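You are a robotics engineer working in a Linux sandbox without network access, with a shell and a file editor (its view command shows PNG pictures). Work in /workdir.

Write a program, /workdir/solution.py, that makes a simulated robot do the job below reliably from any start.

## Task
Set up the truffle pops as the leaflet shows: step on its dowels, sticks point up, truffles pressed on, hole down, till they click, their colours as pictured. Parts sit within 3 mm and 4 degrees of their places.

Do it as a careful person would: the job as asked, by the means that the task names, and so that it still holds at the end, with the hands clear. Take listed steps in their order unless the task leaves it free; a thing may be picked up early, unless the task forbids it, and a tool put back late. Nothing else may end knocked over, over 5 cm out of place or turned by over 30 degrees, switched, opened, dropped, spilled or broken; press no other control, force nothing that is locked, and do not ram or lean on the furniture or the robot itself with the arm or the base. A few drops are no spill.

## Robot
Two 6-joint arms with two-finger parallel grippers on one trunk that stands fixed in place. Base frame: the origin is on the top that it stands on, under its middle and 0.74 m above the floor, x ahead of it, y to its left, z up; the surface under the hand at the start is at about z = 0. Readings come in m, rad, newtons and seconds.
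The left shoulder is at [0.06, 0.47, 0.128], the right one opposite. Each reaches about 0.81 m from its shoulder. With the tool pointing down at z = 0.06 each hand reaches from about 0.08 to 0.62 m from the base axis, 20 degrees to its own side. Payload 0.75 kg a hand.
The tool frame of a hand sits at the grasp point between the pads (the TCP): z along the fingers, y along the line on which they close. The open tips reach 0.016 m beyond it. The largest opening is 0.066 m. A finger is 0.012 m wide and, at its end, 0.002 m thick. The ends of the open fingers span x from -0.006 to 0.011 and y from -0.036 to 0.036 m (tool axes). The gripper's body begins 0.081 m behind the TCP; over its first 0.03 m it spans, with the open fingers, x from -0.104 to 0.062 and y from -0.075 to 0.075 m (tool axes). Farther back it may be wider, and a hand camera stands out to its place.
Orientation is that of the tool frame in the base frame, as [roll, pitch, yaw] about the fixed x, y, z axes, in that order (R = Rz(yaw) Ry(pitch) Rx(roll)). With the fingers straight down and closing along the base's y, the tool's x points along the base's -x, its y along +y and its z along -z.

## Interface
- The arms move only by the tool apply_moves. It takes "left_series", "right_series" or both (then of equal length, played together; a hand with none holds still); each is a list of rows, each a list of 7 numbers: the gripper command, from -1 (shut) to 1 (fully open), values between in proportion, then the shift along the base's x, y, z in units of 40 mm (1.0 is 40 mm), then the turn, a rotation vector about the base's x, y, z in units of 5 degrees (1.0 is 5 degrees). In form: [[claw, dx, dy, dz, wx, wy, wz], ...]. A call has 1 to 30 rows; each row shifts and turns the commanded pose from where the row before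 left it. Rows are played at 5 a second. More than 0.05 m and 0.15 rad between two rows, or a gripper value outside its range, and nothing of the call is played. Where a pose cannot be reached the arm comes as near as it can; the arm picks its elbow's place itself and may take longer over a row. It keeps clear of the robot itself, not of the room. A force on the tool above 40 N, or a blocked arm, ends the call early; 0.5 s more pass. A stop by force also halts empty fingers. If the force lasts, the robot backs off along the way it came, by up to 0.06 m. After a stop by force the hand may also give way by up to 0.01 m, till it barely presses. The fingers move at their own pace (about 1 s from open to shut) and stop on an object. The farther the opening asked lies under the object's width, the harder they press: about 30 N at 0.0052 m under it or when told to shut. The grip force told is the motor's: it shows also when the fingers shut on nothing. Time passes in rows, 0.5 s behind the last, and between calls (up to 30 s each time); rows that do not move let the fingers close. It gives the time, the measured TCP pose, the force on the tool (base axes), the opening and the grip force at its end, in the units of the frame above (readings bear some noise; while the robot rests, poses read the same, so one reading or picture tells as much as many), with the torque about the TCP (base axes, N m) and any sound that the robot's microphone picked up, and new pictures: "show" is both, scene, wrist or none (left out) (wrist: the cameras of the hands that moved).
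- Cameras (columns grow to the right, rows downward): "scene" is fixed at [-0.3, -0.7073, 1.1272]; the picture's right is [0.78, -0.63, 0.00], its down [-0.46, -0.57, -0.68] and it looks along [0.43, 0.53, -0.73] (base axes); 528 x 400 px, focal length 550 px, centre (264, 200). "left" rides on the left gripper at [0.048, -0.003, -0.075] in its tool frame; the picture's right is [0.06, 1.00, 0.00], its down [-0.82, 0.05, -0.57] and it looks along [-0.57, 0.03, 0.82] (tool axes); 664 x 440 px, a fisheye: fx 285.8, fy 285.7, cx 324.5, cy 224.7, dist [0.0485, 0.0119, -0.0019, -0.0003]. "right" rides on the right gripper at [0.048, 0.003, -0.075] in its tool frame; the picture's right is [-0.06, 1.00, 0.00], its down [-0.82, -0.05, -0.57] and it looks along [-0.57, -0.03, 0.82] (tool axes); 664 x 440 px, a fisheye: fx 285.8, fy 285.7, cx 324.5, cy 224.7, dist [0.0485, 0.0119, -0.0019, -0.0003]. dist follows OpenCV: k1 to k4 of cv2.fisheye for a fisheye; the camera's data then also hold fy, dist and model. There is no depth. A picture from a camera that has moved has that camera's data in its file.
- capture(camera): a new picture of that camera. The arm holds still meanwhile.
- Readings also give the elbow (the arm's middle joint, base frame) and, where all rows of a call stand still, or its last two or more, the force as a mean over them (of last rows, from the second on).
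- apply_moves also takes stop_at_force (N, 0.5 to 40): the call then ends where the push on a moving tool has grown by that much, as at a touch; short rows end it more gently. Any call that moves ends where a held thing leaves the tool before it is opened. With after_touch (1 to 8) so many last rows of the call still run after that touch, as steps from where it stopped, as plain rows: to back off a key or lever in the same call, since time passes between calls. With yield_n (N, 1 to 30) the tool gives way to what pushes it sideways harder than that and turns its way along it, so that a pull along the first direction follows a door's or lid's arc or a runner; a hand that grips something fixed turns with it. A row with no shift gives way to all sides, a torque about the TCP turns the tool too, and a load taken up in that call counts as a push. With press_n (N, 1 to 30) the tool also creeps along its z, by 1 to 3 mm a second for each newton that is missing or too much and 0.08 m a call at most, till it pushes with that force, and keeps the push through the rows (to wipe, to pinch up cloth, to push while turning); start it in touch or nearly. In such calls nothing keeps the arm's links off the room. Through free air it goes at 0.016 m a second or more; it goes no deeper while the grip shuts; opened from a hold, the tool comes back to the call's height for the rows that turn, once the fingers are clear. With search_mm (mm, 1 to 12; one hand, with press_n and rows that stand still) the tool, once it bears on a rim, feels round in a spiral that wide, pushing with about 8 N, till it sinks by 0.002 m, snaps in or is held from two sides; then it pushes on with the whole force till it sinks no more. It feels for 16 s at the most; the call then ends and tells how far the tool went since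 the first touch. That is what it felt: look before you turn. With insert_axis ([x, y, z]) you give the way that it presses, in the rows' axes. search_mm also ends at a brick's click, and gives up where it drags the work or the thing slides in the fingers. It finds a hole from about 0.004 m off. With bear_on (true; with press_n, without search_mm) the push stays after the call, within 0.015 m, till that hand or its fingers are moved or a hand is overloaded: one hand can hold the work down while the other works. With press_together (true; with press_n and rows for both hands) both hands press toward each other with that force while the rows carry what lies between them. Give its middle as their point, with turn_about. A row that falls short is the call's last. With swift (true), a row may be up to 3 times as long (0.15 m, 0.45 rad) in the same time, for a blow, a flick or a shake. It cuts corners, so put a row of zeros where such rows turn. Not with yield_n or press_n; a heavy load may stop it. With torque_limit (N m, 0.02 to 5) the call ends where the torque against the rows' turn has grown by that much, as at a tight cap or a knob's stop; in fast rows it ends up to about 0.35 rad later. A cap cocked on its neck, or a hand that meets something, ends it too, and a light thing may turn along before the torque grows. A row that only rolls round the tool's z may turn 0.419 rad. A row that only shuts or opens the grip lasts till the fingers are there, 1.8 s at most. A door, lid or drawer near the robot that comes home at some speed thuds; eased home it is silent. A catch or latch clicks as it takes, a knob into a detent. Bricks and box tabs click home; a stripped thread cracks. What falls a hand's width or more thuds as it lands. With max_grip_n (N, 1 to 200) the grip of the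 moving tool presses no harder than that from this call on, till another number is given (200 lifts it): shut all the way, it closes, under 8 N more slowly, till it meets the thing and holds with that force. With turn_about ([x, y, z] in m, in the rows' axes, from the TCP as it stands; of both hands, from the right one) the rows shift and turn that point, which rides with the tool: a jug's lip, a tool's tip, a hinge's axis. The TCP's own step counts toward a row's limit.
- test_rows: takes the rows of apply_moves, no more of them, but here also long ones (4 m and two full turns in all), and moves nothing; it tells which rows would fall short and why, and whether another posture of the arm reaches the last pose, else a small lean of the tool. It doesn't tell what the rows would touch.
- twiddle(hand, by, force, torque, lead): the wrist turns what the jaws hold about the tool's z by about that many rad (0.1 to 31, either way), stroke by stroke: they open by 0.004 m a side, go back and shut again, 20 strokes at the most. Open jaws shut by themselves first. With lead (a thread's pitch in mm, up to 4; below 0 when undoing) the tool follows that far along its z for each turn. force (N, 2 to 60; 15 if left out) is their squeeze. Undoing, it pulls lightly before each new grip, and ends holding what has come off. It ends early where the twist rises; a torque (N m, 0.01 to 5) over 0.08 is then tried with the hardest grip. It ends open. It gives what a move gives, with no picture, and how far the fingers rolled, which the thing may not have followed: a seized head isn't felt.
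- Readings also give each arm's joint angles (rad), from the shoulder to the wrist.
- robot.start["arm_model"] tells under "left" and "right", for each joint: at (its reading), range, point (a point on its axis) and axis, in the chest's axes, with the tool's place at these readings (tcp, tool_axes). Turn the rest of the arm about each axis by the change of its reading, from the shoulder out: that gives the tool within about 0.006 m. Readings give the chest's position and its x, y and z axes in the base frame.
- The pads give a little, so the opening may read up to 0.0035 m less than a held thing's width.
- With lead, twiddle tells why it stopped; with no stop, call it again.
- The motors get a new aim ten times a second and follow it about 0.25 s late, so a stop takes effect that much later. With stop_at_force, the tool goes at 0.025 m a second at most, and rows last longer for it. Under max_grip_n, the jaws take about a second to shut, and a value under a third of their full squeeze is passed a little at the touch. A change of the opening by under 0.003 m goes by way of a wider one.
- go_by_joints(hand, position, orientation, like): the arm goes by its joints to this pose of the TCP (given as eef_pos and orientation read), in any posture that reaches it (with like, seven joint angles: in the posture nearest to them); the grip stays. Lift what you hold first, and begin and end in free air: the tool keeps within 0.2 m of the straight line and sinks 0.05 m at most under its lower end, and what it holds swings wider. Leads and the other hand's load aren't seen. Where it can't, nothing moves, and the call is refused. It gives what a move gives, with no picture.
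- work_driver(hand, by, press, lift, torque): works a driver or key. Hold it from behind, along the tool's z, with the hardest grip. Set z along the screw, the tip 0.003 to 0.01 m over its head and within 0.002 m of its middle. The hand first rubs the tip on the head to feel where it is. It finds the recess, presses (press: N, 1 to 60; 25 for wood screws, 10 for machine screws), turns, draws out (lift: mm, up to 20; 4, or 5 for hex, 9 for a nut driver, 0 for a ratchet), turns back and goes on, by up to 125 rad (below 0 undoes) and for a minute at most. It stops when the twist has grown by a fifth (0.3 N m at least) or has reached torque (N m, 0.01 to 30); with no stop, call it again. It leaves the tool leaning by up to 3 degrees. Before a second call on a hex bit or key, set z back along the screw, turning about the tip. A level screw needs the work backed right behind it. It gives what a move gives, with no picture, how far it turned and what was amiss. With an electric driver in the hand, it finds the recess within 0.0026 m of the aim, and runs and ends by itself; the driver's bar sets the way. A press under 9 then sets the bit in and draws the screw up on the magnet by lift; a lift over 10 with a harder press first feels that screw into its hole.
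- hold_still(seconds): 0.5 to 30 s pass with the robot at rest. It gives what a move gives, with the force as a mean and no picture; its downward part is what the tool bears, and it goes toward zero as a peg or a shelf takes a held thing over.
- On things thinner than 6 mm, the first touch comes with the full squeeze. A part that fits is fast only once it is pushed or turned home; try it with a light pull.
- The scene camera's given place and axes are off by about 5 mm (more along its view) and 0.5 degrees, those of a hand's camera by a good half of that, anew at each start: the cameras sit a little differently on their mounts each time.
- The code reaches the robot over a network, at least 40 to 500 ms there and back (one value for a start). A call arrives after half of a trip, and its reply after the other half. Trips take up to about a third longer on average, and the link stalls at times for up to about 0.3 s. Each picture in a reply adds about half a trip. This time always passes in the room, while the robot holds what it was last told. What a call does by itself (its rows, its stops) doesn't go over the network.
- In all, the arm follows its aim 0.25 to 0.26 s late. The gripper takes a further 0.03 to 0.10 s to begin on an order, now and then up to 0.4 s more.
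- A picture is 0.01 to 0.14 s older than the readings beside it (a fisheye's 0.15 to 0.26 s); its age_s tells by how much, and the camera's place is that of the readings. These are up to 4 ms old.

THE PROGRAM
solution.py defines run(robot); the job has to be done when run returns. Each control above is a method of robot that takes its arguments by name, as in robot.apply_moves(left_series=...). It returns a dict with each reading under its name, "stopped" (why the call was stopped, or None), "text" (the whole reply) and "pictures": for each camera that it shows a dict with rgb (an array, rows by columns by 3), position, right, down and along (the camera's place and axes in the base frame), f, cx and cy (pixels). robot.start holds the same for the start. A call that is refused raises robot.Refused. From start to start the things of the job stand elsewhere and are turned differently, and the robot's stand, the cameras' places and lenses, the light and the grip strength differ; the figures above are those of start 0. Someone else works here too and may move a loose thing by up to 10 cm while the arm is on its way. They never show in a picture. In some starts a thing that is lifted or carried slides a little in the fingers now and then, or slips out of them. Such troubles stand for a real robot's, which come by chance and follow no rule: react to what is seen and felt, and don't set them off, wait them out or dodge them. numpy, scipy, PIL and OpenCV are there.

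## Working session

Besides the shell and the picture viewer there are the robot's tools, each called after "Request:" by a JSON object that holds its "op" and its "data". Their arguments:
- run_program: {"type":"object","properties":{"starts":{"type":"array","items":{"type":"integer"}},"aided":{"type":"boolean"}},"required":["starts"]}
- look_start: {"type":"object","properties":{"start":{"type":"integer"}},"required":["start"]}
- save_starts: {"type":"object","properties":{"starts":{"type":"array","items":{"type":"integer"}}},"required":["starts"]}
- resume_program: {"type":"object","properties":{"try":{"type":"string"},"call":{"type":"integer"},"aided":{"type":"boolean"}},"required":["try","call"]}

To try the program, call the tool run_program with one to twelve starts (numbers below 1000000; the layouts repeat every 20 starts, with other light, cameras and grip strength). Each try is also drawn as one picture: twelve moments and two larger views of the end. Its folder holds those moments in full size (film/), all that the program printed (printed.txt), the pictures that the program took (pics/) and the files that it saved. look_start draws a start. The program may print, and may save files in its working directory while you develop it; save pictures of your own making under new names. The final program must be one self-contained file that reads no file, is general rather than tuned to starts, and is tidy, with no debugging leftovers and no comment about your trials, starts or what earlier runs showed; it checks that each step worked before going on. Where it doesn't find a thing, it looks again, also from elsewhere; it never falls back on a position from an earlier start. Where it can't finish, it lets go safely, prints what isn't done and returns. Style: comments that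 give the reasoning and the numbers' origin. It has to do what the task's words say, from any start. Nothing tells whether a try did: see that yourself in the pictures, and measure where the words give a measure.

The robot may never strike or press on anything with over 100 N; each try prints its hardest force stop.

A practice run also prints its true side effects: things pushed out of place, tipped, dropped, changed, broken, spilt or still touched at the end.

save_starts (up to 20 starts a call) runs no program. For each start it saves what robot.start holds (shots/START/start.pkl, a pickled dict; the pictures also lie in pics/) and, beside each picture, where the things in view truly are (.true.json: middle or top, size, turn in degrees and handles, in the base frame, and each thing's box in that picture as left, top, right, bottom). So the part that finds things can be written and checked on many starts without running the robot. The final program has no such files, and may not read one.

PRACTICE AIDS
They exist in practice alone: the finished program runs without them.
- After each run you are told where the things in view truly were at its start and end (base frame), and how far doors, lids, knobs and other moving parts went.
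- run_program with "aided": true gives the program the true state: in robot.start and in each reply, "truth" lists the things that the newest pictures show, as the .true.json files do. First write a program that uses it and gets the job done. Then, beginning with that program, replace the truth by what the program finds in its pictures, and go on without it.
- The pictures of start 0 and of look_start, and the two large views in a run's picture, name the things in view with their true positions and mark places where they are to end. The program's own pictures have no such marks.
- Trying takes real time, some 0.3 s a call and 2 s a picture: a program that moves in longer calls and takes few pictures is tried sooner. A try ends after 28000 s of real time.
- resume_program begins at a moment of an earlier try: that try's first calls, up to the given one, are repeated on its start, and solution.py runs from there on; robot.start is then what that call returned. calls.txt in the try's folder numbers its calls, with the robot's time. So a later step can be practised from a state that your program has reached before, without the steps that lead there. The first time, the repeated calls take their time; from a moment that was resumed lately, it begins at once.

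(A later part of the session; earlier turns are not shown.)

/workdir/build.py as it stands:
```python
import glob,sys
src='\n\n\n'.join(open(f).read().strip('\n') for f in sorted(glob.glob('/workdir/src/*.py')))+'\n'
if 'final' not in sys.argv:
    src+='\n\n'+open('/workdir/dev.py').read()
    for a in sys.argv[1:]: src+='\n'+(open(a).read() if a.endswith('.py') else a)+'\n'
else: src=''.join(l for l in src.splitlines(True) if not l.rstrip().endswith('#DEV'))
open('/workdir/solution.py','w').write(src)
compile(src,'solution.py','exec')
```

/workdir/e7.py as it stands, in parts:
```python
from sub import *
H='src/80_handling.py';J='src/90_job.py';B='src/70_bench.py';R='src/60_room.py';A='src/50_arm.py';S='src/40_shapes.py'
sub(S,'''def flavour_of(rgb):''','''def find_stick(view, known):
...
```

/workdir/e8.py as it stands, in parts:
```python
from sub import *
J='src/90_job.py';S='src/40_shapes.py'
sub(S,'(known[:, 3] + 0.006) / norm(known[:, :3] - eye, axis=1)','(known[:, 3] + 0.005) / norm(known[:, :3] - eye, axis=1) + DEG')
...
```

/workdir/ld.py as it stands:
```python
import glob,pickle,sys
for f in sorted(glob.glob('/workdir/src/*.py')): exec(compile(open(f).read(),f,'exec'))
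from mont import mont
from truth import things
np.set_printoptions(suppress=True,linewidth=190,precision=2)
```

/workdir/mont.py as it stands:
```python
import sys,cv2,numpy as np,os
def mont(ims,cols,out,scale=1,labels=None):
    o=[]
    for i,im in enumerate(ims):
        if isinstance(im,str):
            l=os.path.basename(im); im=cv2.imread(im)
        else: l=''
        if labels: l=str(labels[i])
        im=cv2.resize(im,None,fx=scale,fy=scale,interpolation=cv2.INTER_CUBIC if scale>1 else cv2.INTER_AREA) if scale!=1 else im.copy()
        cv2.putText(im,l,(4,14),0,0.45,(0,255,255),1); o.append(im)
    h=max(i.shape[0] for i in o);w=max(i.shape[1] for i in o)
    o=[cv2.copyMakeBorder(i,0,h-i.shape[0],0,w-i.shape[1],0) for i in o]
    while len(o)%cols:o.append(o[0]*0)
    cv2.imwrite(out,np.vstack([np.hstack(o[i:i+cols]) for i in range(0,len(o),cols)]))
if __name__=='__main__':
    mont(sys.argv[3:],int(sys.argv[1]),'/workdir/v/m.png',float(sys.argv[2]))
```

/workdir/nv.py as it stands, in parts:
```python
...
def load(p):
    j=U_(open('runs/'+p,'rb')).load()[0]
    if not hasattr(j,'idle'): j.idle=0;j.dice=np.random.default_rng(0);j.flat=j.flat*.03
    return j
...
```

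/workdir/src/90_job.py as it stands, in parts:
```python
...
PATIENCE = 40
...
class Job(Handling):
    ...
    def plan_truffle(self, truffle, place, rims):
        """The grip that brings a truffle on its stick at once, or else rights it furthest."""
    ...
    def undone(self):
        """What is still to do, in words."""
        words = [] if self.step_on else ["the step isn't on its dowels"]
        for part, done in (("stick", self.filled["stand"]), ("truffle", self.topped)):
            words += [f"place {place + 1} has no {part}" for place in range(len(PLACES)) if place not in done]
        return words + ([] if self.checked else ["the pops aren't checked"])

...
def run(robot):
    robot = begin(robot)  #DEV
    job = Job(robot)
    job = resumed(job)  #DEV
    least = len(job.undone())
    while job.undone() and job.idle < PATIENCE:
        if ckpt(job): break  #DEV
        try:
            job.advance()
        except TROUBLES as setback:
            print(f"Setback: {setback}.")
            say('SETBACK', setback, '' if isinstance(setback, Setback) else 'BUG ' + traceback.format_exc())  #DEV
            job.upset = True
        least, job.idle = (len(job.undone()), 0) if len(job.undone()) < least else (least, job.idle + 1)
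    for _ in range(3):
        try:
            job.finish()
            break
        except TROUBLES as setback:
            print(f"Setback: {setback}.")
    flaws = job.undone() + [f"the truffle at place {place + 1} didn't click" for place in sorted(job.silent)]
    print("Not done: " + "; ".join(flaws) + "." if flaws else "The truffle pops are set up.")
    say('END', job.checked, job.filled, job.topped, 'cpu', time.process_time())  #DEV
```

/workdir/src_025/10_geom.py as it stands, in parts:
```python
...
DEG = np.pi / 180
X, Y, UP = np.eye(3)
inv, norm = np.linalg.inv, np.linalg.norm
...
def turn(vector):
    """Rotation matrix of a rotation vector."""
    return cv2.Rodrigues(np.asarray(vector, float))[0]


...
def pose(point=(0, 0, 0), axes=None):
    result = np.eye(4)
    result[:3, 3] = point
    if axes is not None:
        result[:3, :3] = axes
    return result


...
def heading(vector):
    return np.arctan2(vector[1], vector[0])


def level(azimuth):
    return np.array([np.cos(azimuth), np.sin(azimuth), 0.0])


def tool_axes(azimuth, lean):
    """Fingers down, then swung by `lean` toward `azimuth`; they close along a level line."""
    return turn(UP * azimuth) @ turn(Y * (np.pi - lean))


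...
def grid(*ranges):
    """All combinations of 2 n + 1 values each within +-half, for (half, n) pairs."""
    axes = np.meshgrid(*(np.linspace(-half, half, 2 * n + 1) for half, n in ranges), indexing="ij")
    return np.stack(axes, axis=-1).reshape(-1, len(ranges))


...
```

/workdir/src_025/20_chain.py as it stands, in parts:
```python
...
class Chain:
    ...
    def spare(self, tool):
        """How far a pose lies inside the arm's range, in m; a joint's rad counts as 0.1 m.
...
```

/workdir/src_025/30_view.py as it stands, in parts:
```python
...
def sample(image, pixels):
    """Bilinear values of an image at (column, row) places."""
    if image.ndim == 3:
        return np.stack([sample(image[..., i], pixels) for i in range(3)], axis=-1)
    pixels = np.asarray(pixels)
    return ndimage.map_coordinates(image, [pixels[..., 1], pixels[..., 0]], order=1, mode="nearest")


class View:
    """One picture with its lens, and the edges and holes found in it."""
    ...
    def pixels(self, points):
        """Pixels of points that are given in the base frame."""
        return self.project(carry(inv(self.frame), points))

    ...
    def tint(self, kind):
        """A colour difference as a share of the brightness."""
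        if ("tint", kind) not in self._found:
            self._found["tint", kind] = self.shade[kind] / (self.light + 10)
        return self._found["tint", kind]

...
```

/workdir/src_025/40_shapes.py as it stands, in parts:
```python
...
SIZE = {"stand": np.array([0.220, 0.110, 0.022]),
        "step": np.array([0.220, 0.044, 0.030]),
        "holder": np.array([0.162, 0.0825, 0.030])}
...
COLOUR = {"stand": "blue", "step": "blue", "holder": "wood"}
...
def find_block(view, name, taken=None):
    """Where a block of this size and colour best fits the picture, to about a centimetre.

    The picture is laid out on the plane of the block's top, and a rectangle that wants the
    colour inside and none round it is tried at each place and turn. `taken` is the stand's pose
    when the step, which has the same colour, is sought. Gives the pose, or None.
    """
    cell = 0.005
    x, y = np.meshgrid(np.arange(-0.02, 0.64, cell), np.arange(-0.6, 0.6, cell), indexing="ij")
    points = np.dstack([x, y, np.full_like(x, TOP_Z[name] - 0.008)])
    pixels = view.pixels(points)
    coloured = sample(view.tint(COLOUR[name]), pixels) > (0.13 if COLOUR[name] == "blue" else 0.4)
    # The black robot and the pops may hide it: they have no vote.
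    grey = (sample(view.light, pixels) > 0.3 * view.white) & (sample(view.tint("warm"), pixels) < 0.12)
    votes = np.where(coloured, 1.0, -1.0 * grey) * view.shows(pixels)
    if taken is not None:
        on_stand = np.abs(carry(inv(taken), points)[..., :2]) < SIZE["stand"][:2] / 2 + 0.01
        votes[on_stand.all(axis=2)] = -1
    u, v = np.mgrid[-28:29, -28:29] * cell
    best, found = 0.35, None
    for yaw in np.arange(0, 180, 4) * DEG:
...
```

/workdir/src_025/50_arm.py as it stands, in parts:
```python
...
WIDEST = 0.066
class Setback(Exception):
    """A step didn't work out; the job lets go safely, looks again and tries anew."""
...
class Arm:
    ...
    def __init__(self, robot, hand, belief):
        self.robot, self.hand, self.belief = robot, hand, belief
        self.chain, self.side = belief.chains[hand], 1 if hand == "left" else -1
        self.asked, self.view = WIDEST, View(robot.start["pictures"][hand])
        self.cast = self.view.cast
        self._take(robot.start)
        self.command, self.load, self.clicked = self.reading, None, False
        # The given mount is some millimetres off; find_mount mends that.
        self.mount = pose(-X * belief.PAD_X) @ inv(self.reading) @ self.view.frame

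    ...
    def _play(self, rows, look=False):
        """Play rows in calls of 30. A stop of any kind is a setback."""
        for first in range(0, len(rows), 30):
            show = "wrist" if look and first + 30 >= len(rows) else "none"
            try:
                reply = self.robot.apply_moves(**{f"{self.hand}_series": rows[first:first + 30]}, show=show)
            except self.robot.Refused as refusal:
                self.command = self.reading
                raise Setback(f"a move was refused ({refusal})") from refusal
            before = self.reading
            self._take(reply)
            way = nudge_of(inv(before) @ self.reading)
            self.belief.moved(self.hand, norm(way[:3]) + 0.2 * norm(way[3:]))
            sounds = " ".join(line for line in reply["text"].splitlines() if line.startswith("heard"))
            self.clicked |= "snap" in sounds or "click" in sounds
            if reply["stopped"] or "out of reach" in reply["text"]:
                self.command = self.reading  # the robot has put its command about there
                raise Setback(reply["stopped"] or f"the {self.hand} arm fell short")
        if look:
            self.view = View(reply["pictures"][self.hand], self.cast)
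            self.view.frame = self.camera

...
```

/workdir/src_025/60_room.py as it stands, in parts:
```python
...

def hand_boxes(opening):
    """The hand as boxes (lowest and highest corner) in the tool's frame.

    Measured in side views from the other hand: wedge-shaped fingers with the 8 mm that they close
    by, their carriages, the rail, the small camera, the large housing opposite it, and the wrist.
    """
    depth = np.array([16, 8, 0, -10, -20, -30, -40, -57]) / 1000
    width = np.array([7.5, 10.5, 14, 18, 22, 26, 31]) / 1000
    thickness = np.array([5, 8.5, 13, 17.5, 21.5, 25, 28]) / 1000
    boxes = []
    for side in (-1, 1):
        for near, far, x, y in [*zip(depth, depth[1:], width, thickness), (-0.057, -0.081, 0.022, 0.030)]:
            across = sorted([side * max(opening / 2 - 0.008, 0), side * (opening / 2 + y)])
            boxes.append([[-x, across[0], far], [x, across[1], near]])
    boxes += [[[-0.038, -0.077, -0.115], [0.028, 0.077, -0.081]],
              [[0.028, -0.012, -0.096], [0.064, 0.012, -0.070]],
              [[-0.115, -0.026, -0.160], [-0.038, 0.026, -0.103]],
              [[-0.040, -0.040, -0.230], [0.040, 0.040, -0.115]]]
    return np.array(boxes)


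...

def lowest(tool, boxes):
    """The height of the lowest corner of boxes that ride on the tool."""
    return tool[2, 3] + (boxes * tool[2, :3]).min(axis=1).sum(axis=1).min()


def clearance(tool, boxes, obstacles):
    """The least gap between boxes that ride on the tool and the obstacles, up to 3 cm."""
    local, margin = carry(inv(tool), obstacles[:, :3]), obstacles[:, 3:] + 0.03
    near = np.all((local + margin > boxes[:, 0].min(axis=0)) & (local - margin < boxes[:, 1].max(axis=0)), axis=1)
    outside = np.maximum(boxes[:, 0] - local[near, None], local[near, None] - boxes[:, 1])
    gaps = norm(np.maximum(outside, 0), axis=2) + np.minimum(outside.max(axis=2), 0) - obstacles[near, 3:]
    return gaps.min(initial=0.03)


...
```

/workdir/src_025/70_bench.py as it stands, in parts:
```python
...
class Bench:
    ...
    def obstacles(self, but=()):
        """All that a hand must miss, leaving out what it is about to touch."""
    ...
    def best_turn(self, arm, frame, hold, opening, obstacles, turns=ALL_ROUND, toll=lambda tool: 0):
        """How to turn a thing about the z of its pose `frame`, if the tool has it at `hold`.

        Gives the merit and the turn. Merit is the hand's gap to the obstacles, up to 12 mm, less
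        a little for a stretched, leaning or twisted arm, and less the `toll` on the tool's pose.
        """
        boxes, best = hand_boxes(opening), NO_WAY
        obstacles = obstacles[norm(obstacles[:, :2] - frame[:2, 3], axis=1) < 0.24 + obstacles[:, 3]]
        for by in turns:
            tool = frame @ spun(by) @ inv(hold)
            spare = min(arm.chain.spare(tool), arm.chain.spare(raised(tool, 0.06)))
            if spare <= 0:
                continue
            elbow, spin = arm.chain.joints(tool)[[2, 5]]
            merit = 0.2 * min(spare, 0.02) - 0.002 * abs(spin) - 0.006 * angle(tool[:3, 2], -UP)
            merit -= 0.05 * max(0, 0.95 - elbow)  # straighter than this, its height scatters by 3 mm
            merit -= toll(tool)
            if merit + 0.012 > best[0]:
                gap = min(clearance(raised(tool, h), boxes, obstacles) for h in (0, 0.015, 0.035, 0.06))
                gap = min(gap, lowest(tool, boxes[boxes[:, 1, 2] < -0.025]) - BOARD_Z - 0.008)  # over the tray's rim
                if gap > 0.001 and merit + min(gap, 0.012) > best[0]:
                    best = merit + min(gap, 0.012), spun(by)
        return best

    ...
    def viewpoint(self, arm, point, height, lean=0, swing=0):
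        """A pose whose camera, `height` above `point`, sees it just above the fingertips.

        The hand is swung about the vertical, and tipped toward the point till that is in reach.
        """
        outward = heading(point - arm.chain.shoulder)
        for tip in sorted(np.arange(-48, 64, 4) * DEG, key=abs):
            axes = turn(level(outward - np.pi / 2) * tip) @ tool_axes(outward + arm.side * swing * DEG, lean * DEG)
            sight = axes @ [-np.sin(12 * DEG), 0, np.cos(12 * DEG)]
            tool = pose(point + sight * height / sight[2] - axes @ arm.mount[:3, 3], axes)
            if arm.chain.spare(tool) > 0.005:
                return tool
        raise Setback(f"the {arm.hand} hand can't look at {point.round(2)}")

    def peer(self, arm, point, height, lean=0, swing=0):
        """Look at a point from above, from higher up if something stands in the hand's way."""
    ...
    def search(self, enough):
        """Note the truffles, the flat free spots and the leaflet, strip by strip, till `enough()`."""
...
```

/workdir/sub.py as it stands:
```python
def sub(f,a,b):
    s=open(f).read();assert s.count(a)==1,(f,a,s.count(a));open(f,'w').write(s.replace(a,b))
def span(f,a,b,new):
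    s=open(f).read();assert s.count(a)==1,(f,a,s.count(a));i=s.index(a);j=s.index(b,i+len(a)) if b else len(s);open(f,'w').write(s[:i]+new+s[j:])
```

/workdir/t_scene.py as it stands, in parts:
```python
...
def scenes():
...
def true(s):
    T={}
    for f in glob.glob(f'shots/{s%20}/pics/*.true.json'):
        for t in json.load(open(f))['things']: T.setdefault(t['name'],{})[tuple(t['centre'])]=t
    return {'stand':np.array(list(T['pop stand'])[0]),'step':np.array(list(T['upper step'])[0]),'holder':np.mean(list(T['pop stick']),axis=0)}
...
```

```bash
cd /workdir && sed -n 1,300p src/90_job.py
```

```text
# ---------------------------------------------------------------------------
# The job, in the leaflet's order
# ---------------------------------------------------------------------------

# So many steps may pass without a part being fitted. A truffle that lies hole up may take twenty:
# it is turned bit by bit, rolls back a little each time, and is then passed to the other hand.
PATIENCE = 40
TROUBLES = (Setback, ValueError, cv2.error)  # the last two come from a picture that nothing can be fitted to
MEETING = np.array([0.32, 0.05, 0.26])  # where the left hand shows things to the right: above the pops
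PINCH = UP * 0.0135  # where a lying stick crosses the fingers, whose tips rest beside it


class Job(Handling):
    def __init__(self, robot):
        super().__init__(robot)
        self.surveyed = self.swept = self.checked = False
        self.upset = self.stray = False  # after a setback; after a truffle has fallen
        self.pending = None  # the place whose truffle has been offered up, till it is heard to click
        self.silent = set()  # places where no pressing brought that about
        self.idle, self.dice = 0, np.random.default_rng(0)  # idle: steps since a part was last fitted

    def best_of(self, plans, failure):
        """The plan with the highest merit, without that first item.

        While the job makes no headway, chance has a growing say, so that a bad plan isn't repeated.
        """
        doubt = min(0.0005 * self.idle, 0.012)
        best = max(plans, key=lambda plan: plan[0] + doubt * self.dice.random(), default=NO_WAY)
        if best[0] == -np.inf:
            raise Setback(failure)
        say('   merit', mm(best[0]))  #DEV
        return best[1:]

    @staticmethod
    def due(done):
        """The places that come next: the step's row is finished before the lower one."""
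        missing = [place for place in range(len(PLACES)) if place not in done]
        return [place for place in missing if place // 4 == missing[0] // 4]

    # -- the step -------------------------------------------------------------

    def turn_for_step(self, arm, hold):
        return self.best_turn(arm, self.blocks["stand"] @ STEP_SEAT, hold, Load.OPENING["step"],
                              self.obstacles(but=["step", "stand"]), (0, np.pi))

    def plan_step(self):
        """A grip near the middle, and deep if there is room beside the step.

        At the least depth a fingertip is thin enough for any gap between step and stand. From a
        hand that leans by more than 20 degrees, the camera hardly sees into the step's holes.
        """
        step, leans, plans = self.blocks["step"], (10, 0, 20, 30, 40, -15), []
        for higher, ignored in ((0, []), (0.006, []), (0.013, ["stand"])):
            obstacles = self.obstacles(but=["step", *ignored])
            for arm, lean, aside in itertools.product(self.arms, leans, np.linspace(-0.036, 0.036, 7)):
                hold = Load.hold("step", lean) @ pose([aside, 0, -higher])
                merit, spin = self.best_turn(arm, step, hold, Load.OPENING["step"], obstacles, (0, np.pi))
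                merit -= 0.3 * abs(aside) + 160 * higher ** 2 + 0.001 * max(lean - 20, 0)
                plans.append((merit + self.turn_for_step(arm, hold)[0], arm, spin, hold))
        return self.best_of(plans, "no hand can bring the step to the stand")

    def fit_step(self):
        arm = self.carrier("step")
        if arm is None:
            arm, spin, hold = self.plan_step()

            def follow():
                self.watch(arm, "step")
                self.belief.touched("step", 0.5)
                return self.blocks["step"]

            self.pick(arm, "step", self.blocks["step"], spin @ inv(hold), follow)
            del self.blocks["step"]
            self.lift(arm, 0.01)
        spin = self.turn_for_step(arm, arm.load.frame)[1]
        if spin is None or arm.load.tries == 2:
            self.put_back(arm)
            raise Setback("the step needs another grip")
        arm.load.tries += 1

        def seat():
            return self.blocks["stand"] @ STEP_SEAT @ spin

        self.hover(arm, seat, 0.07)
        arm.go(raised(seat(), DOWEL_HEIGHT + 0.02) @ inv(arm.load.frame), pace=0.012)
        if not self.push_home(arm, seat, DOWEL_HEIGHT, 0.003):
            raise Setback("the step doesn't go right down")
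        self.let_go(arm)
        self.step_on = True
        self.belief.touched("stand", 2)
        self.watch(arm, "stand")

    # -- the sticks -----------------------------------------------------------

    def turn_for_stick(self, arm, hole, hold):
        return self.best_turn(arm, self.socket(*hole), hold, Load.OPENING["stick"],
                              self.obstacles(but=[hole]), toll=self.poor_view(arm, hole[0]))

    def plan_stick(self):
        """Which hand takes which stick, and for which place; those far from the holder first.

        Where no hand reaches both the holder and a place, a stick is moved on to it from
        another hole of its row. A straight arm or a steep lean, which aim less well, come last.
        """
        holder = self.blocks["holder"][:3, 3]
        feeder = min(self.arms, key=lambda arm: norm(holder - arm.chain.shoulder))

        def far(place):
            return norm(self.pop(place)[:3, 3] - feeder.chain.shoulder)

        places = sorted(self.due(self.filled["stand"]), key=far, reverse=True)
        slots = [("holder", slot) for slot in sorted(self.filled["holder"])]
        rounds = ((5, 15, 25, 35), 0.003), ((-8, 5, 15, 25, 35, 43, 50), -np.inf)
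        for (leans, least), place, moving_on in itertools.product(rounds, places, (False, True)):
            sources = slots
            if moving_on:
                sources = [("stand", p) for p in self.filled["stand"] if p // 4 == place // 4 and far(p) < far(place)]
            plans = []
            for arm, lean in itertools.product(self.arms, leans):
                hold = Load.hold("stick", lean)
                planting = self.turn_for_stick(arm, ("stand", place), hold)[0]
                for source in sources[:2] + sources[2:][-2:] if planting > least else ():
                    merit, spin = self.turn_for_stick(arm, source, hold)
                    if merit > least - 0.008:  # taking needs less precision
                        plans.append((merit + planting, arm, source, spin @ inv(hold), place))
            if plans:
                return self.best_of(plans, "")
        raise Setback("no stick can be brought to the stand")

    def take_stick(self):
        arm, (name, index), way, place = self.plan_stick()
        say('STICK', arm.hand, name, index, '->', place, 'lean', round(angle(way[:3, 2], -UP) / DEG))  #DEV

        def follow():
            self.watch(arm, name)
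            say('     socket', tr('stick', carry(self.socket(name, index), UP * .05)))  #DEV
            return self.socket(name, index)

        try:
            self.pick(arm, "stick", self.socket(name, index), way, follow)
        finally:
            if arm.opening < Load.WIDTH["stick"][1]:  # it is taken, or it wasn't there
                self.filled[name].discard(index)
        # The fingers have drawn it into the plane between them; its point shows how it leans there.
        foot, along = arm.load.frame[:3, 3] * [1, 0, 1], arm.load.frame[:3, 2] * [1, 0, 1]
        guess = inv(arm.mount) @ pose(foot, axes_along(unit(along)))
        ranges = (0.05, 20), (0.012, 3), (0, 0)
        arm.load.frame = arm.mount @ Stick(arm.view, guess, DEPTH[name] / 2, ranges, DEPTH[name], shaded=True).pose
        say('   leans', (turn_of((inv(arm.mount @ guess) @ arm.load.frame)[:3, :3]) / DEG).round(1), tl(arm))  #DEV
        self.lift(arm, DEPTH[name] + 0.004)
        self.belief.touched(name)
        return arm, [place]

    def take_fallen(self):
        """Pinch a fallen stick crosswise with the very fingertips, and swing it into line."""
        def rolled(tool):  # one fingertip would stay too high
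            return np.inf if abs(tool[2, 1]) > 0.45 else 0.08 * tool[2, 1] ** 2

        frame, self.fallen, plans = self.fallen, None, []
        for arm in self.arms:
            planting, goal = max((self.turn_for_stick(arm, ("stand", place), Load.hold("stick", lean))[0], lean)
                                 for place in self.due(self.filled["stand"]) for lean in (15, 25, 35))
            for lean, height in itertools.product((90, 79, 101, -90, -79, -101), (0.069, 0.064)):
                hold = pose(PINCH) @ inv(pose(UP * height, tool_axes(0, lean * DEG)))
                merit, spin = self.best_turn(arm, frame, hold, Load.OPENING["stick"], self.obstacles(),
                                             np.arange(0, 360, 12) * DEG, rolled)
                plans.append((merit + planting + 0.1 * height + 0.002 * np.sign(lean), arm, spin, hold, goal))
        arm, spin, hold, goal = self.best_of(plans, "no hand can take the fallen stick")
        tool = frame @ spin @ inv(hold)
        say('FALLEN', arm.hand, mm(tool[:3, 3]), tool[2, :3], hold[:3, 2], goal)  #DEV
        self.park(self.other(arm))
        arm.set_grip(Load.OPENING["stick"])
        self.travel(arm, raised(tool, 0.04))
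        for trust in (0.85, 0.5):
            arm.come_down(raised(tool, 0.008), trust)
        arm.sink(0.012)  # its height is known to 3 mm, so the tips go on till they rest beside it
        say('   down', mm(arm.tool[:3, 3] - tool[:3, 3]), arm.force)  #DEV
        arm.set_grip(Load.SQUEEZE["stick"], look=True)
        say('   pinched', arm.opening, arm.force)  #DEV
        if not Load("stick", hold).fills(arm.opening):
            raise Setback(f"the {arm.hand} hand missed the fallen stick")
        arm.load = Load("stick", hold)
        self.lift(arm, 0.02)
        self.swing_stick(arm, goal * DEG)

    def swing_stick(self, arm, goal):
        """The other hand's shut fingers push the foot round till the stick leans by `goal`."""
        other, side, load = self.other(arm), arm.side, arm.load
        lean = np.arctan2(-load.frame[0, 2], -load.frame[2, 2])
        self.park(other)
        other.set_grip(0.002)
        self.travel(arm, pose(MEETING * [1, side, 1], turn(-X * side * 45 * DEG) @ tool_axes(0, 0)))
        # They bear on it 50 mm from the pinch, 10 mm from their tips, where they are 14 mm thick.
        axes, bearing = tool_axes(side * 90 * DEG, 55 * DEG), np.array([np.sign(lean) * 0.0095, 0, 0.05])
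        arc = [pose(carry(arm.tool, PINCH + turn(Y * by) @ bearing), axes) @ pose(-UP * 0.006)
               for by in np.linspace(lean + np.sign(lean) * 12 * DEG, goal, 12)]
        back = pose(-UP * 0.06)
        self.travel(other, arc[0] @ back @ back)
        other.go(arc[0] @ back, arc[0], pace=0.012)
        other.go(*arc[1:], pace=0.004)
        other.go(arc[-3], arc[-3] @ back @ back, pace=0.012)
        other.set_grip(WIDEST, look=True)
        arm.look()
        # The other hand's camera tells from the side how it leans, its own then where it lies.
        load.frame = pose(PINCH, turn(Y * (goal - lean))) @ pose(-PINCH) @ load.frame
        say('   swung', tl(arm))  #DEV
        for eye, ranges, shift in ((other, ((0.24, 24), (0, 0), (0.012, 8)), (0.009, 9)),
                                   (arm, ((0, 0), (0, 0), (0.003, 3)), (0.004, 16))):
            seen = inv(eye.camera) @ arm.tool
            note('swung', eye.view, T0=seen @ load.frame, seen=seen)  #DEV
            load.frame = inv(seen) @ Stick(eye.view, seen @ load.frame, 0.04, ranges, 0, eye is arm, shift).pose
            say('   swung', tl(arm), round(angle((arm.tool @ load.frame)[:3, 2], UP) / DEG, 1))  #DEV
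        self.check_load(arm)
        say('   swung', tl(arm), round(angle((arm.tool @ load.frame)[:3, 2], UP) / DEG, 1))  #DEV

    def plant_stick(self):
        if self.fallen is not None:
            self.take_fallen()
        arm, places = self.carrier("stick"), self.due(self.filled["stand"])
        if arm is None:
            arm, places = self.take_stick()
        plans = [(*self.turn_for_stick(arm, ("stand", place), arm.load.frame), place) for place in places]
        spin, place = self.best_of(plans, "the stick can't be brought to a hole")

        def seat():
            return self.socket("stand", place) @ spin

        self.hover(arm, seat, DEPTH["stand"] + 0.05)
        arm.go(raised(seat(), DEPTH["stand"] + 0.015) @ inv(arm.load.frame), pace=0.012)
        # Seen from its end, a stick's height errs by up to 6 mm. Once in its hole it drops the rest
        # of the way itself; if it were drawn out cocked, it would lift the step.
        self.push_home(arm, seat, DEPTH["stand"], 0.006)
        self.filled["stand"].add(place)
        self.let_go(arm)
        self.belief.touched("stand")
        self.watch(arm, "stand")
        self.point_of(arm, place)

    def point_of(self, arm, place):
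        """How far the point of a stick, which leans in its loose hole, is off its place."""
        socket = inv(arm.view.frame) @ self.socket("stand", place)
        stick = Stick(arm.view, socket, DEPTH["stand"] / 2, ((0.07, 20), (0.07, 20), (0, 0)), DEPTH["stand"])
        offset = carry(inv(socket) @ stick.pose, UP * STICK_LENGTH) - UP * STICK_LENGTH
        say('   point', place, mm(offset), round(stick.sides, 2), round(stick.point, 2), tr('stick', carry(arm.view.frame @ stick.pose, UP * .05))); note('point', arm.view, T=stick.pose, T0=socket)  #DEV
        if stick.sides < 0.12:
            if np.any(angle(arm.view.holes(), carry(socket, UP * DEPTH["stand"])) < DEG):  # the hole is empty
                self.filled["stand"].discard(place)
            raise Setback(f"no stick is seen upright at place {place + 1}")
        return offset

    # -- the truffles ---------------------------------------------------------

    def turn_for_pop(self, arm, place, hold):
        """The hand may lean so far only as its camera still sees the point from the side."""
        hole = -hold[:3, 2]
        if angle(hole, UP) > 34 * DEG or hole[0] < -0.1:
            return NO_WAY
        return self.best_turn(arm, self.pop(place), hold, Load.OPENING["truffle"],
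                              self.obstacles(but=[("stand", place), ("pop", place)]), toll=self.poor_view(arm, "stand"))

    def handiness(self, arm, place):
        """The merit that this arm has at a place with a well-gripped truffle."""
        return max(self.turn_for_pop(arm, place, Load.hold("truffle", lean))[0] for lean in (12, 28))

    def least_merit(self, arm, place):
        """Below this, a truffle is better passed to the other hand, which has it clearly easier."""
        return min(0, self.handiness(self.other(arm), place) - 0.008)

    @staticmethod
    def downward(hole, lean=None):
        """A tool direction that can face the board: at this lean, or the nearest to a held truffle's hole."""
        lean = np.clip(np.arctan2(hole[0], hole[2]), -36 * DEG, 46 * DEG) if lean is None else lean * DEG
        return unit(np.array([np.sin(lean), np.clip(hole[1], -0.2, 0.2), np.cos(lean)]))

    def plan_truffle(self, truffle, place, rims):
        """The grip that brings a truffle on its stick at once, or else rights it furthest."""
        def on_rims(tool):  # fingers that shut across the rim would drag the tray along
            along, across = np.abs(np.array([tool[:3, 1], np.cross(tool[:3, 1], UP)]) @ rims.T)
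            return 0.005 * np.sqrt(np.sum((0.013 < along) & (along < 0.033) & (across < 0.012)))

        obstacles, groups = self.obstacles(but=[truffle]), [ALL_ROUND]
        if 30 * DEG < angle(truffle.hole, -UP) < 160 * DEG:  # then each turn leads to another hold
            groups = heading(truffle.hole) + ALL_ROUND[:, None]
        lying, plans = pose(truffle.middle), []
        least = {arm: self.least_merit(arm, place) for arm in self.arms}
        for arm, lean, turns in itertools.product(self.arms, (-36, -25, -10, 5, 12, 20, 28, 38, 46), groups):
            hold = Load.hold("truffle", lean)
            merit, spin = self.best_turn(arm, lying, hold, Load.OPENING["truffle"], obstacles, turns, on_rims)
            if spin is not None:
                way = spin @ inv(hold)
                hole = way[:3, :3].T @ truffle.hole
                onward = self.turn_for_pop(arm, place, pose(hold[:3, 3], axes_along(-hole)))[0]
                if onward <= least[arm]:  # to be laid down; with its hole at 20 degrees, it can be carried farthest
                    onward = -0.05 - 0.03 * angle(hole, self.downward(hole))
                    onward -= 0.008 * angle(hole, self.downward(hole, 20))
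                plans.append((merit + onward, arm, way))
        return self.best_of(plans, f"no hand can take the {truffle.flavour} truffle")
```

```bash
cd /workdir && grep -h ">> " runs/*/log.txt | sed 's/^.*>> //' | sed 's/[0-9]\+/N/g' | cut -c1-130 | sort | uniq -c | sort -rn | head -20; cat sub.py; grep -n "def tint" -A22 src/30_view.py
```

```text
    474 heard: snap
    152 stops so far: N, the hardest at N N
     18 heard: thud
     18 hardest press of base, trunk or arm so far: N N | stops so far: N
     16 stopped in row N (left hand): the force on the tool passed its limit at N N (the readings are from after the stop); the commanded 
     12 stops so far: N, the hardest at N N | stopped in row N (right hand): the force on the tool passed its limit at N N (the readings a
     11 right hand out of reach, approached as far as the arm can: row N (row N: joint N at its end (N is at the shoulder); short by N.N m
      4 the left upper arm leant on something, up to N N
      4 stopped in row N (left hand): the held thing left the tool; the commanded pose is now the measured one
      4 stopped in row N (left hand): the arm was blocked (hand on something outside); the commanded pose is now the measured one
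      3 the left upper arm leant on something, up to N N | hardest press of base, trunk or arm so far: N N | stops so far: N | stopped in 
      2 the left upper arm leant on something, up to N N | hardest press of base, trunk or arm so far: N N | stops so far: N
      2 stopped in row N (right hand): the held thing left the tool; the commanded pose is now the measured one
      2 right hand out of reach, approached as far as the arm can: row N (row N: the arm would meet the robot's body; short by N.N m and N
      2 heard: thud | stopped in row N (left hand): the held thing left the tool; the commanded pose is now the measured one
      1 right hand out of reach, approached as far as the arm can: row N (row N: the arm can't take that pose from this posture; short by 
      1 right hand out of reach, approached as far as the arm can: row N (row N: joint N, N at its end (N is at the shoulder); short by N.
      1 heard: pop
def sub(f,a,b):
    s=open(f).read();assert s.count(a)==1,(f,a,s.count(a));open(f,'w').write(s.replace(a,b))
def span(f,a,b,new):
    s=open(f).read();assert s.count(a)==1,(f,a,s.count(a));i=s.index(a);j=s.index(b,i+len(a)) if b else len(s);open(f,'w').write(s[:i]+new+s[j:])
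87:    def tint(self, kind):
88-        """A colour difference as a share of the brightness."""
89-        if ("tint", kind) not in self._found:
90-            self._found["tint", kind] = self.shade[kind] / (self.light + 10)
91-        return self._found["tint", kind]
92-
93-    def grey(self, pixels):
94-        """Whether these pixels lie well inside something pale and colourless, such as the board."""
95-        if "grey" not in self._found:
96-            colour = np.maximum(np.abs(self.tint("warm")), np.abs(self.tint("tan")))
97-            grey = (colour < 0.08) & (self.light > 0.36 * self.white)
98-            self._found["grey"] = cv2.erode(np.uint8(grey), np.ones((5, 5)))
99-        return self.shows(pixels) & (sample(self._found["grey"], pixels) > 0)
100-
101-    def roughness(self):
102-        """How fast the brightness changes, as a share of white for each pixel."""
103-        return np.hypot(*np.gradient(self.light)) / self.white
104-
105-    def edges(self, kind):
106-        """Subpixel outline points of one kind of thing: their rays, and the way to its inside."""
107-        if kind not in self._found:
108-            slope = np.dstack([cv2.Sobel(self.shade[kind], -1, 1, 0),
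109-                               cv2.Sobel(self.shade[kind], -1, 0, 1)]) / 8
```

```bash
cd /workdir && cat nv.py; sed -n 1,86p src/30_view.py; ls runs/025_start112 runs/025_start112/im | head -30
```

```text
from ld import *
def notes(run):
    f=open(f'runs/{run}/notes.pkl','rb');N=[]
    try:
        while 1:N.append(pickle.load(f))
    except EOFError:pass
    for n in N:n['run']=run
    return N
def V(n):
    s=int(n['run'].split('start')[1]);cam=n['id'].split('_')[1]
    p=dict(n.get('lens') or pickle.load(open(f'shots/{s}/start.pkl','rb'))['pictures'][cam]);p['rgb']=cv2.imread(f"runs/{n['run']}/im/{n['id']}.jpg")[...,::-1]
    v=View(p,n.get('cast'));v.frame=n['frame'];return v
def crop(v,c,r=50,k=4,marks=(),im=None):
    im=v.raw[...,::-1] if im is None else im
    M=np.array([[k,0,k*(r-c[0])],[0,k,k*(r-c[1])]],float);o=cv2.warpAffine(np.ascontiguousarray(im),M,(int(2*r*k),int(2*r*k)),flags=cv2.INTER_CUBIC)
    for p,col in marks:
        for q in np.reshape(p,(-1,2)):cv2.circle(o,tuple((M@np.r_[q,1]).round().astype(int).tolist()),1,col,-1)
    return o
class U_(pickle.Unpickler):
    def persistent_load(s, i): return None if i in('robot','none') else G[i[1:]]
import ld;G=ld.__dict__;G['say']=print;G['mm']=mm=lambda v:(np.asarray(v)*1000).round(1);G['note']=G['tr']=G['tl']=lambda *a,**k:None
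def load(p):
    j=U_(open('runs/'+p,'rb')).load()[0]
    if not hasattr(j,'idle'): j.idle=0;j.dice=np.random.default_rng(0);j.flat=j.flat*.03
    return j
def draw(v,frame,shape,k=2,im=None,col=(0,0,255)):
    if im is None: im=cv2.resize(v.raw[...,::-1],None,fx=k,fy=k,interpolation=cv2.INTER_CUBIC)
    ol,h=shape(inv(frame)[:3,3]);P=[s[0]+t*(s[1]-s[0]) for S in ol.values() for s in S for t in np.linspace(0,1,int(norm(s[1]-s[0])/.004)+2)]+list(h)
    for p in v.project(carry(frame,P)):cv2.circle(im,(int(round(p[0]*k+(k-1)/2)),int(round(p[1]*k+(k-1)/2))),1,col,-1)
    return im

# ---------------------------------------------------------------------------
# Pictures
# ---------------------------------------------------------------------------


def sample(image, pixels):
    """Bilinear values of an image at (column, row) places."""
    if image.ndim == 3:
        return np.stack([sample(image[..., i], pixels) for i in range(3)], axis=-1)
    pixels = np.asarray(pixels)
    return ndimage.map_coordinates(image, [pixels[..., 1], pixels[..., 0]], order=1, mode="nearest")


class View:
    """One picture with its lens, and the edges and holes found in it."""

    def __init__(self, picture, cast=None):
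        self.focal = np.array([picture["f"], picture.get("fy", picture["f"])])
        self.centre = np.array([picture["cx"], picture["cy"]])
        self.dist = picture.get("dist")
        axes = np.c_[picture["right"], picture["down"], picture["along"]]
        self.frame = pose(picture["position"], turn(turn_of(axes)))
        self.raw = np.asarray(picture["rgb"])
        self.size = np.array(self.raw.shape[1::-1])
        self.cast, self.white = self._balance(cast)
        self.rgb = self.raw.astype(np.float32) / np.exp(self.cast)
        self.soft = cv2.GaussianBlur(self.rgb, (0, 0), 1.1)
        self.light = self.soft.mean(axis=2)
        red, green, blue = np.moveaxis(self.soft, 2, 0)
        # Colour differences are nil on board, tray, counter and their shadows. Being linear in
        # the pixel values, they keep an edge in place however blurred the picture is.
        self.shade = {"blue": (green + blue) / 2 - red, "wood": red - blue, "tan": green - blue,
                      "warm": red - (green + blue) / 2, "dark": -self.light}
        self._found = {}

    def _balance(self, cast):
        """The colour cast, unless known, and the level of white: board, counter and wall are grey."""
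        pixels = cv2.blur(self.raw.astype(np.float32), (5, 5))[::4, ::4].reshape(-1, 3) + 1
        pixels = pixels[(pixels.min(axis=1) > 50) & (pixels.max(axis=1) < 250)]
        tint = np.log(pixels / pixels[:, 1:2])
        if cast is None:
            cast = np.zeros(3, np.float32)
            for spread in (0.25, 0.08, 0.08, 0.08):
                grey = np.abs(tint - cast).max(axis=1) < spread
                cast = np.median(tint[grey], axis=0) if grey.any() else cast
        grey = np.abs(tint - cast).max(axis=1) < 0.08
        return cast, np.percentile(pixels[grey if grey.sum() > 500 else slice(None), 1], 85)

    def _bent(self, theta):
        return 1 + sum(k * theta ** (2 * i + 2) for i, k in enumerate(self.dist))

    def project(self, points):
        """Pixels of points that are given in the camera's frame."""
        points = np.asarray(points, float)
        if self.dist is None:
            return points[..., :2] / np.maximum(points[..., 2:], 1e-6) * self.focal + self.centre
        theta = np.arctan2(norm(points[..., :2], axis=-1), points[..., 2])[..., None]
        theta = np.minimum(theta, 1.5)
        return unit(points[..., :2]) * theta * self._bent(theta) * self.focal + self.centre

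    def rays(self, pixels):
        """Unit rays of pixels, in the camera's frame."""
        flat = (np.asarray(pixels, float) - self.centre) / self.focal
        radius = norm(flat, axis=-1, keepdims=True)
        theta = np.arctan(radius)
        if self.dist is not None:
            for _ in range(8):
                theta = radius / self._bent(theta)
        return np.concatenate([unit(flat) * np.sin(theta), np.cos(theta)], axis=-1)

    def pixels(self, points):
        """Pixels of points that are given in the base frame."""
        return self.project(carry(inv(self.frame), points))

    def shows(self, pixels, margin=3):
        inside = np.all((pixels >= margin) & (pixels < self.size - margin), axis=-1)
        return inside & (norm(pixels - self.centre, axis=-1) < 325 - margin)  # the fisheye's rim

    def clear(self, pixels):
        """Whether these pixels lie in the picture and off the black fingers."""
        if "fingers" not in self._found:
            black = cv2.erode(np.uint8(self.soft.max(axis=2) < 0.24 * self.white), np.ones((13, 13)))
            self._found["fingers"] = cv2.dilate(black, np.ones((25, 25)))
        return self.shows(pixels, 8) & (sample(self._found["fingers"], pixels) == 0)

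runs/025_start112:
calls.txt
ck
film
film.png
im
log.txt
notes.pkl
pics
printed.txt
solution.py

runs/025_start112/im:
0002_left.jpg
0004_right.jpg
0005_scene.jpg
0006_left.jpg
0008_right.jpg
0009_right.jpg
0011_left.jpg
0012_left.jpg
0013_left.jpg
0015_right.jpg
0016_right.jpg
0017_right.jpg
0018_right.jpg
0019_right.jpg
0020_right.jpg
0021_right.jpg
0022_right.jpg
```

```bash
cd /workdir && cat > t_hue.py <<'E'
from nv import *
import glob
p0=pickle.load(open('shots/0/start.pkl','rb'))['pictures']['left']
R=[]
for d in sorted(glob.glob('runs/02[15]_*')+glob.glob('runs/01[579]_*')):
    for f in sorted(glob.glob(d+'/im/*t.jpg'))[3:9]:
        p=dict(p0);p['rgb']=cv2.imread(f)[...,::-1];v=View(p)
        b=v.tint('blue');t=v.tint('tan');m=(b>.13)&(v.light>.3*v.white)
        if m.sum()>3000:R.append(np.percentile((t/b)[m],[2,10,50,90]))
print(len(R));print(np.percentile(R,[0,5,50,95,100],axis=0))
E
python3 t_hue.py
```

```text
354
[[-1.31 -1.17 -0.45 -0.41]
 [-0.6  -0.46 -0.42 -0.36]
 [-0.44 -0.42 -0.38 -0.32]
 [-0.39 -0.37 -0.33 -0.17]
 [-0.36 -0.33 -0.29 -0.11]]/workdir/t_hue.py:9: RuntimeWarning: divide by zero encountered in divide
  if m.sum()>3000:R.append(np.percentile((t/b)[m],[2,10,50,90]))
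/workdir/t_hue.py:9: RuntimeWarning: invalid value encountered in divide
  if m.sum()>3000:R.append(np.percentile((t/b)[m],[2,10,50,90]))
```

```bash
cd /workdir && cat > e.py <<'E'
from sub import *
f='src/40_shapes.py'
sub(f,'np.arange(-0.02, 0.64, cell), np.arange(-0.6, 0.6, cell)','np.arange(-0.02, 0.64, cell), np.arange(-0.56, 0.56, cell)')
sub(f,'''    coloured = sample(view.tint(COLOUR[name]), pixels) > (0.13 if COLOUR[name] == "blue" else 0.4)
''','''    tint, tan = (sample(view.tint(kind), pixels) for kind in (COLOUR[name], "tan"))
    # Tan over blue is about -0.4 on the kit's sky blue, and -1.1 on the robot's navy pole.
    coloured = (tint > (0.13 if COLOUR[name] == "blue" else 0.4)) & (tan > -0.75 * tint)
''')
f='src/60_room.py'
sub(f,'''

def hand_boxes(opening):''','''
WALL_Y = 0.595  # a wall may stand beside the counter, 14 cm beyond a shoulder


def hand_boxes(opening):''')
span(f,'def lowest(tool, boxes):','def clearance','''def extent(tool, boxes, way):
    """How far along a direction the farthest corner lies of boxes that ride on the tool."""
    return tool[:3, 3] @ way + (boxes * (way @ tool[:3, :3])).max(axis=1).sum(axis=1).max()


def lowest(tool, boxes):
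    return -extent(tool, boxes, -UP)


''')
f='src/70_bench.py'
sub(f,'''        obstacles = obstacles[norm(obstacles[:, :2] - frame[:2, 3], axis=1) < 0.24 + obstacles[:, 3]]
''','''        obstacles = obstacles[norm(obstacles[:, :2] - frame[:2, 3], axis=1) < 0.24 + obstacles[:, 3]]
        wall = max(WALL_Y, abs(frame[1, 3]) + 0.035)  # it stands beyond whatever lies on the counter
''')
sub(f,'''            if spare <= 0:
''','''            if spare <= 0 or extent(tool, boxes, arm.side * Y) > wall:
''')
span(f,'''        The hand is swung about the vertical, and tipped toward the point till that is in reach.
''','''        raise Setback(f"the {arm.hand} hand can't look at''','''        The hand is swung about the vertical, and tipped toward the point till that is in reach.
        Where that doesn't do, it looks nearer to the middle of the bench: the picture is wide.
        """
        tips = sorted(np.arange(-48, 64, 4) * DEG, key=abs)
        for aim, tip in itertools.product(np.linspace(point, [0.3, arm.side * 0.15, point[2]], 12), tips):
            outward = heading(aim - arm.chain.shoulder)
            axes = turn(level(outward - np.pi / 2) * tip) @ tool_axes(outward + arm.side * swing * DEG, lean * DEG)
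            sight = axes @ [-np.sin(12 * DEG), 0, np.cos(12 * DEG)]
            tool = pose(aim + sight * height / sight[2] - axes @ arm.mount[:3, 3], axes)
            if arm.chain.spare(tool) > 0.005 and extent(tool, hand_boxes(WIDEST), arm.side * Y) < WALL_Y:
                return tool
''')
f='src/50_arm.py'
sub(f,'''        self.command, self.load, self.clicked = self.reading, None, False
''','''        self.command, self.load, self.clicked, self.knocks = self.reading, None, False, 0
''')
sub(f,'''                self.command = self.reading  # the robot has put its command about there
''','''                self.command = self.reading  # the robot has put its command about there
                self.knocks += any(word in (reply["stopped"] or "") for word in ("force", "blocked"))
''')
f='src/90_job.py'
sub(f,'''PATIENCE = 40
''','''PATIENCE = 40
KNOCKS = 3  # stops by force after which something unseen must be in the way: the job is given up
''')
sub(f,'''    while job.undone() and job.idle < PATIENCE:''','''    while job.undone() and job.idle < PATIENCE and sum(arm.knocks for arm in job.arms) < KNOCKS:''')
E
python3 e.py && python3 build.py && python3 t_scene.py | awk '$2==1 || NF>12' | cut -c1-140; grep -n "viewpoint" src/*.py
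```

```text
125 1 step (array([0.44, 0.05]), array([0.01, 0.05]))
122 1 step None
119 1 step None
110 1 stand None
110 1 step (array([ 0.22, -0.01]), array([-0.21, -0.03]))
109 1 stand (array([0.31, 0.08]), array([0.07, 0.01]))
109 1 step None
101 1 holder (array([0.31, 0.2 ]), array([-0.02, -0.04]))
58 1 step (array([ 0.47, -0.  ]), array([-0.03,  0.04]))
46 1 step None
34 1 step None
34 1 holder None
31 1 step (array([0.45, 0.12]), array([0.01, 0.05]))
29 1 stand (array([0.31, 0.08]), array([0.07, 0.01]))
29 1 step None
23 1 stand (array([0.21, 0.16]), array([0.04, 0.05]))
23 1 step (array([0.47, 0.26]), array([0.05, 0.06]))
9 1 stand (array([0.31, 0.06]), array([ 0.07, -0.01]))
9 1 step None
7 1 stand None
3 1 holder None
14 1 holder None
 [-0.45 -0.44 -0.4  -0.3  -0.28]] pole 7 [[ 0.14  0.14  0.16  0.2   0.2 ]
src/70_bench.py:152:    def viewpoint(self, arm, point, height, lean=0, swing=0):
src/70_bench.py:172:            tool = self.viewpoint(arm, point, height, lean, swing)
```

```bash
cd /workdir && python3 mont.py 2 1.3 $(ls runs/021_start110/pics/00*scene.png | sed -n 2p) $(ls runs/025_start122/pics/00*scene.png | sed -n 2p); cat > t1.py <<'E'
from t_scene import *
for s,k,f,v in scenes():
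    if k==1 and s in (110,7,122,46,34,14,3):
        T=true(s)
        for name in SIZE:
            px=v.pixels(T[name]*[1,1,0]+UP*.04+grid((.015,2),(.03,2),(0,0)));b=sample(v.tint(COLOUR[name]),px);t=sample(v.tint('tan'),px)
            print(s,f,name,np.percentile(b,[10,50,90]),np.median(t/b).round(2))
E
python3 t1.py
```

```text
122 runs/025_start122/pics/006_scene.png stand [0.21 0.21 0.22] -0.3
122 runs/025_start122/pics/006_scene.png step [0.05 0.1  0.21] -0.3
122 runs/025_start122/pics/006_scene.png holder [0.48 0.54 0.58] 0.56
110 runs/021_start110/pics/006_scene.png stand [0.03 0.22 0.24] -0.46
110 runs/021_start110/pics/006_scene.png step [0.02 0.05 0.21] -0.96
110 runs/021_start110/pics/006_scene.png holder [0.47 0.5  0.55] 0.57
46 runs/019_start46/pics/007_scene.png stand [0.24 0.25 0.25] -0.43
46 runs/019_start46/pics/007_scene.png step [0.07 0.07 0.23] -0.79
46 runs/019_start46/pics/007_scene.png holder [0.44 0.48 0.54] 0.57
34 runs/019_start34/pics/006_scene.png stand [0.23 0.23 0.24] -0.39
34 runs/019_start34/pics/006_scene.png step [0.02 0.05 0.2 ] -0.51
34 runs/019_start34/pics/006_scene.png holder [-0.04 -0.03  0.01] 0.78
7 runs/013_start7/pics/006_scene.png stand [0.03 0.16 0.24] -0.44
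7 runs/013_start7/pics/006_scene.png step [0.23 0.24 0.25] -0.4
7 runs/013_start7/pics/006_scene.png holder [0.47 0.51 0.56] 0.56
3 runs/013_start3/pics/006_scene.png stand [0.21 0.21 0.21] -0.33
3 runs/013_start3/pics/006_scene.png step [0.04 0.2  0.21] -0.27
3 runs/013_start3/pics/006_scene.png holder [-0.04 -0.03 -0.02] 1.11
14 runs/013_start14/pics/006_scene.png stand [-0.01  0.23  0.26] -0.4
14 runs/013_start14/pics/006_scene.png step [0.22 0.25 0.25] -0.4
14 runs/013_start14/pics/006_scene.png holder [0.05 0.1  0.18] 0.59
```

View /workdir/v/m.png

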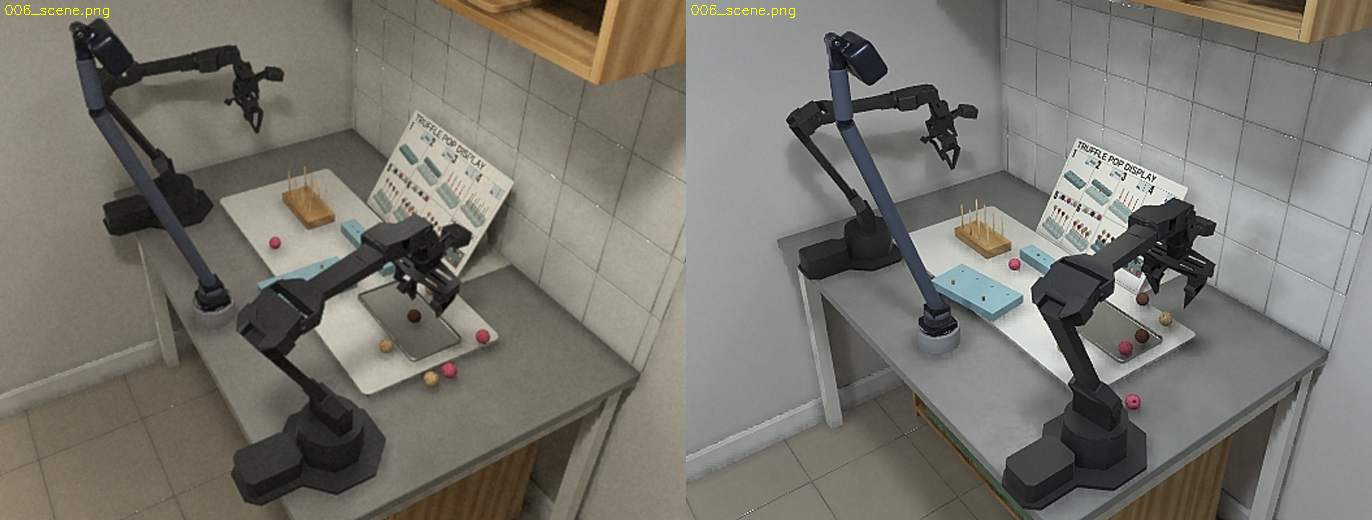

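```bash
cd /workdir && cat > t1.py <<'E'
from nv import *
import glob,re,ld
G['say']=lambda *a:M.append(a[1]) if 'merit' in a[0] else None
for d in sorted(glob.glob('runs/02[15]_*')):
    cks=sorted(glob.glob(d+'/ck/*.pkl'),key=lambda f:int(re.search(r'(\d+).pkl',f).group(1)))
    for c in cks[8:]:
        j=load(c[5:])
        if j.swept:break
    else: continue
    for t in j.truffles:
        if abs(t.middle[1])>.42:
            M=[]
            for w in (9,.595):
                G['WALL_Y']=w
                try:j.plan_truffle(t,2,np.zeros((0,3)))
                except Setback as e:M.append(None)
            print(d,t.middle,M)
E
python3 t1.py
```

```text
runs/021_start101 [ 0.34 -0.49  0.03] [np.float64(30.9), np.float64(30.9)]
runs/021_start101 [ 0.24 -0.48  0.03] [np.float64(28.2), np.float64(28.2)]
runs/021_start102 [ 0.2  -0.43  0.03] [np.float64(-42.9), np.float64(-42.9)]
runs/021_start104 [ 0.38 -0.5   0.03] [np.float64(30.5), np.float64(30.5)]
runs/021_start105 [ 0.4  -0.47  0.03] [np.float64(30.9), np.float64(30.9)]
runs/021_start106 [ 0.38 -0.44  0.03] [np.float64(30.6), np.float64(30.6)]
runs/021_start107 [ 0.31 -0.49  0.03] [np.float64(30.7), np.float64(30.7)]
runs/021_start107 [ 0.23 -0.43  0.03] [np.float64(24.1), np.float64(24.1)]
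runs/021_start108 [ 0.34 -0.43  0.03] [np.float64(-36.8), np.float64(-36.8)]
runs/021_start110 [ 0.33 -0.43  0.03] [np.float64(30.5), np.float64(30.5)]
runs/021_start110 [ 0.37 -0.42  0.03] [np.float64(30.4), np.float64(30.4)]
runs/025_start112 [ 0.43 -0.47  0.03] [np.float64(29.3), np.float64(29.3)]
runs/025_start112 [ 0.33 -0.48  0.03] [np.float64(29.1), np.float64(29.1)]
runs/025_start114 [ 0.38 -0.48  0.03] [np.float64(30.7), np.float64(30.7)]
runs/025_start114 [ 0.45 -0.47  0.03] [np.float64(30.8), np.float64(30.8)]
runs/025_start117 [ 0.44 -0.49  0.03] [np.float64(20.2), np.float64(20.2)]
runs/025_start118 [ 0.39 -0.44  0.03] [np.float64(30.5), np.float64(30.5)]
runs/025_start118 [ 0.48 -0.45  0.03] [np.float64(30.5), np.float64(30.5)]
runs/025_start121 [ 0.34 -0.48  0.03] [np.float64(30.8), np.float64(30.8)]
runs/025_start121 [ 0.24 -0.48  0.03] [np.float64(28.9), np.float64(28.9)]
runs/025_start122 [ 0.2  -0.43  0.03] [np.float64(-42.9), np.float64(-42.9)]
runs/025_start124 [ 0.38 -0.5   0.03] [np.float64(30.6), np.float64(30.6)]
runs/025_start125 [ 0.4  -0.47  0.03] [np.float64(30.8), np.float64(30.8)]
```

```bash
cd /workdir && python3 build.py final && awk 'length>120' solution.py; python3 -m pyflakes solution.py 2>&1 | head; python3 build.py && rm -rf src_026 && cp -r src src_026
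```

```text
python3.13: No module named pyflakes
```

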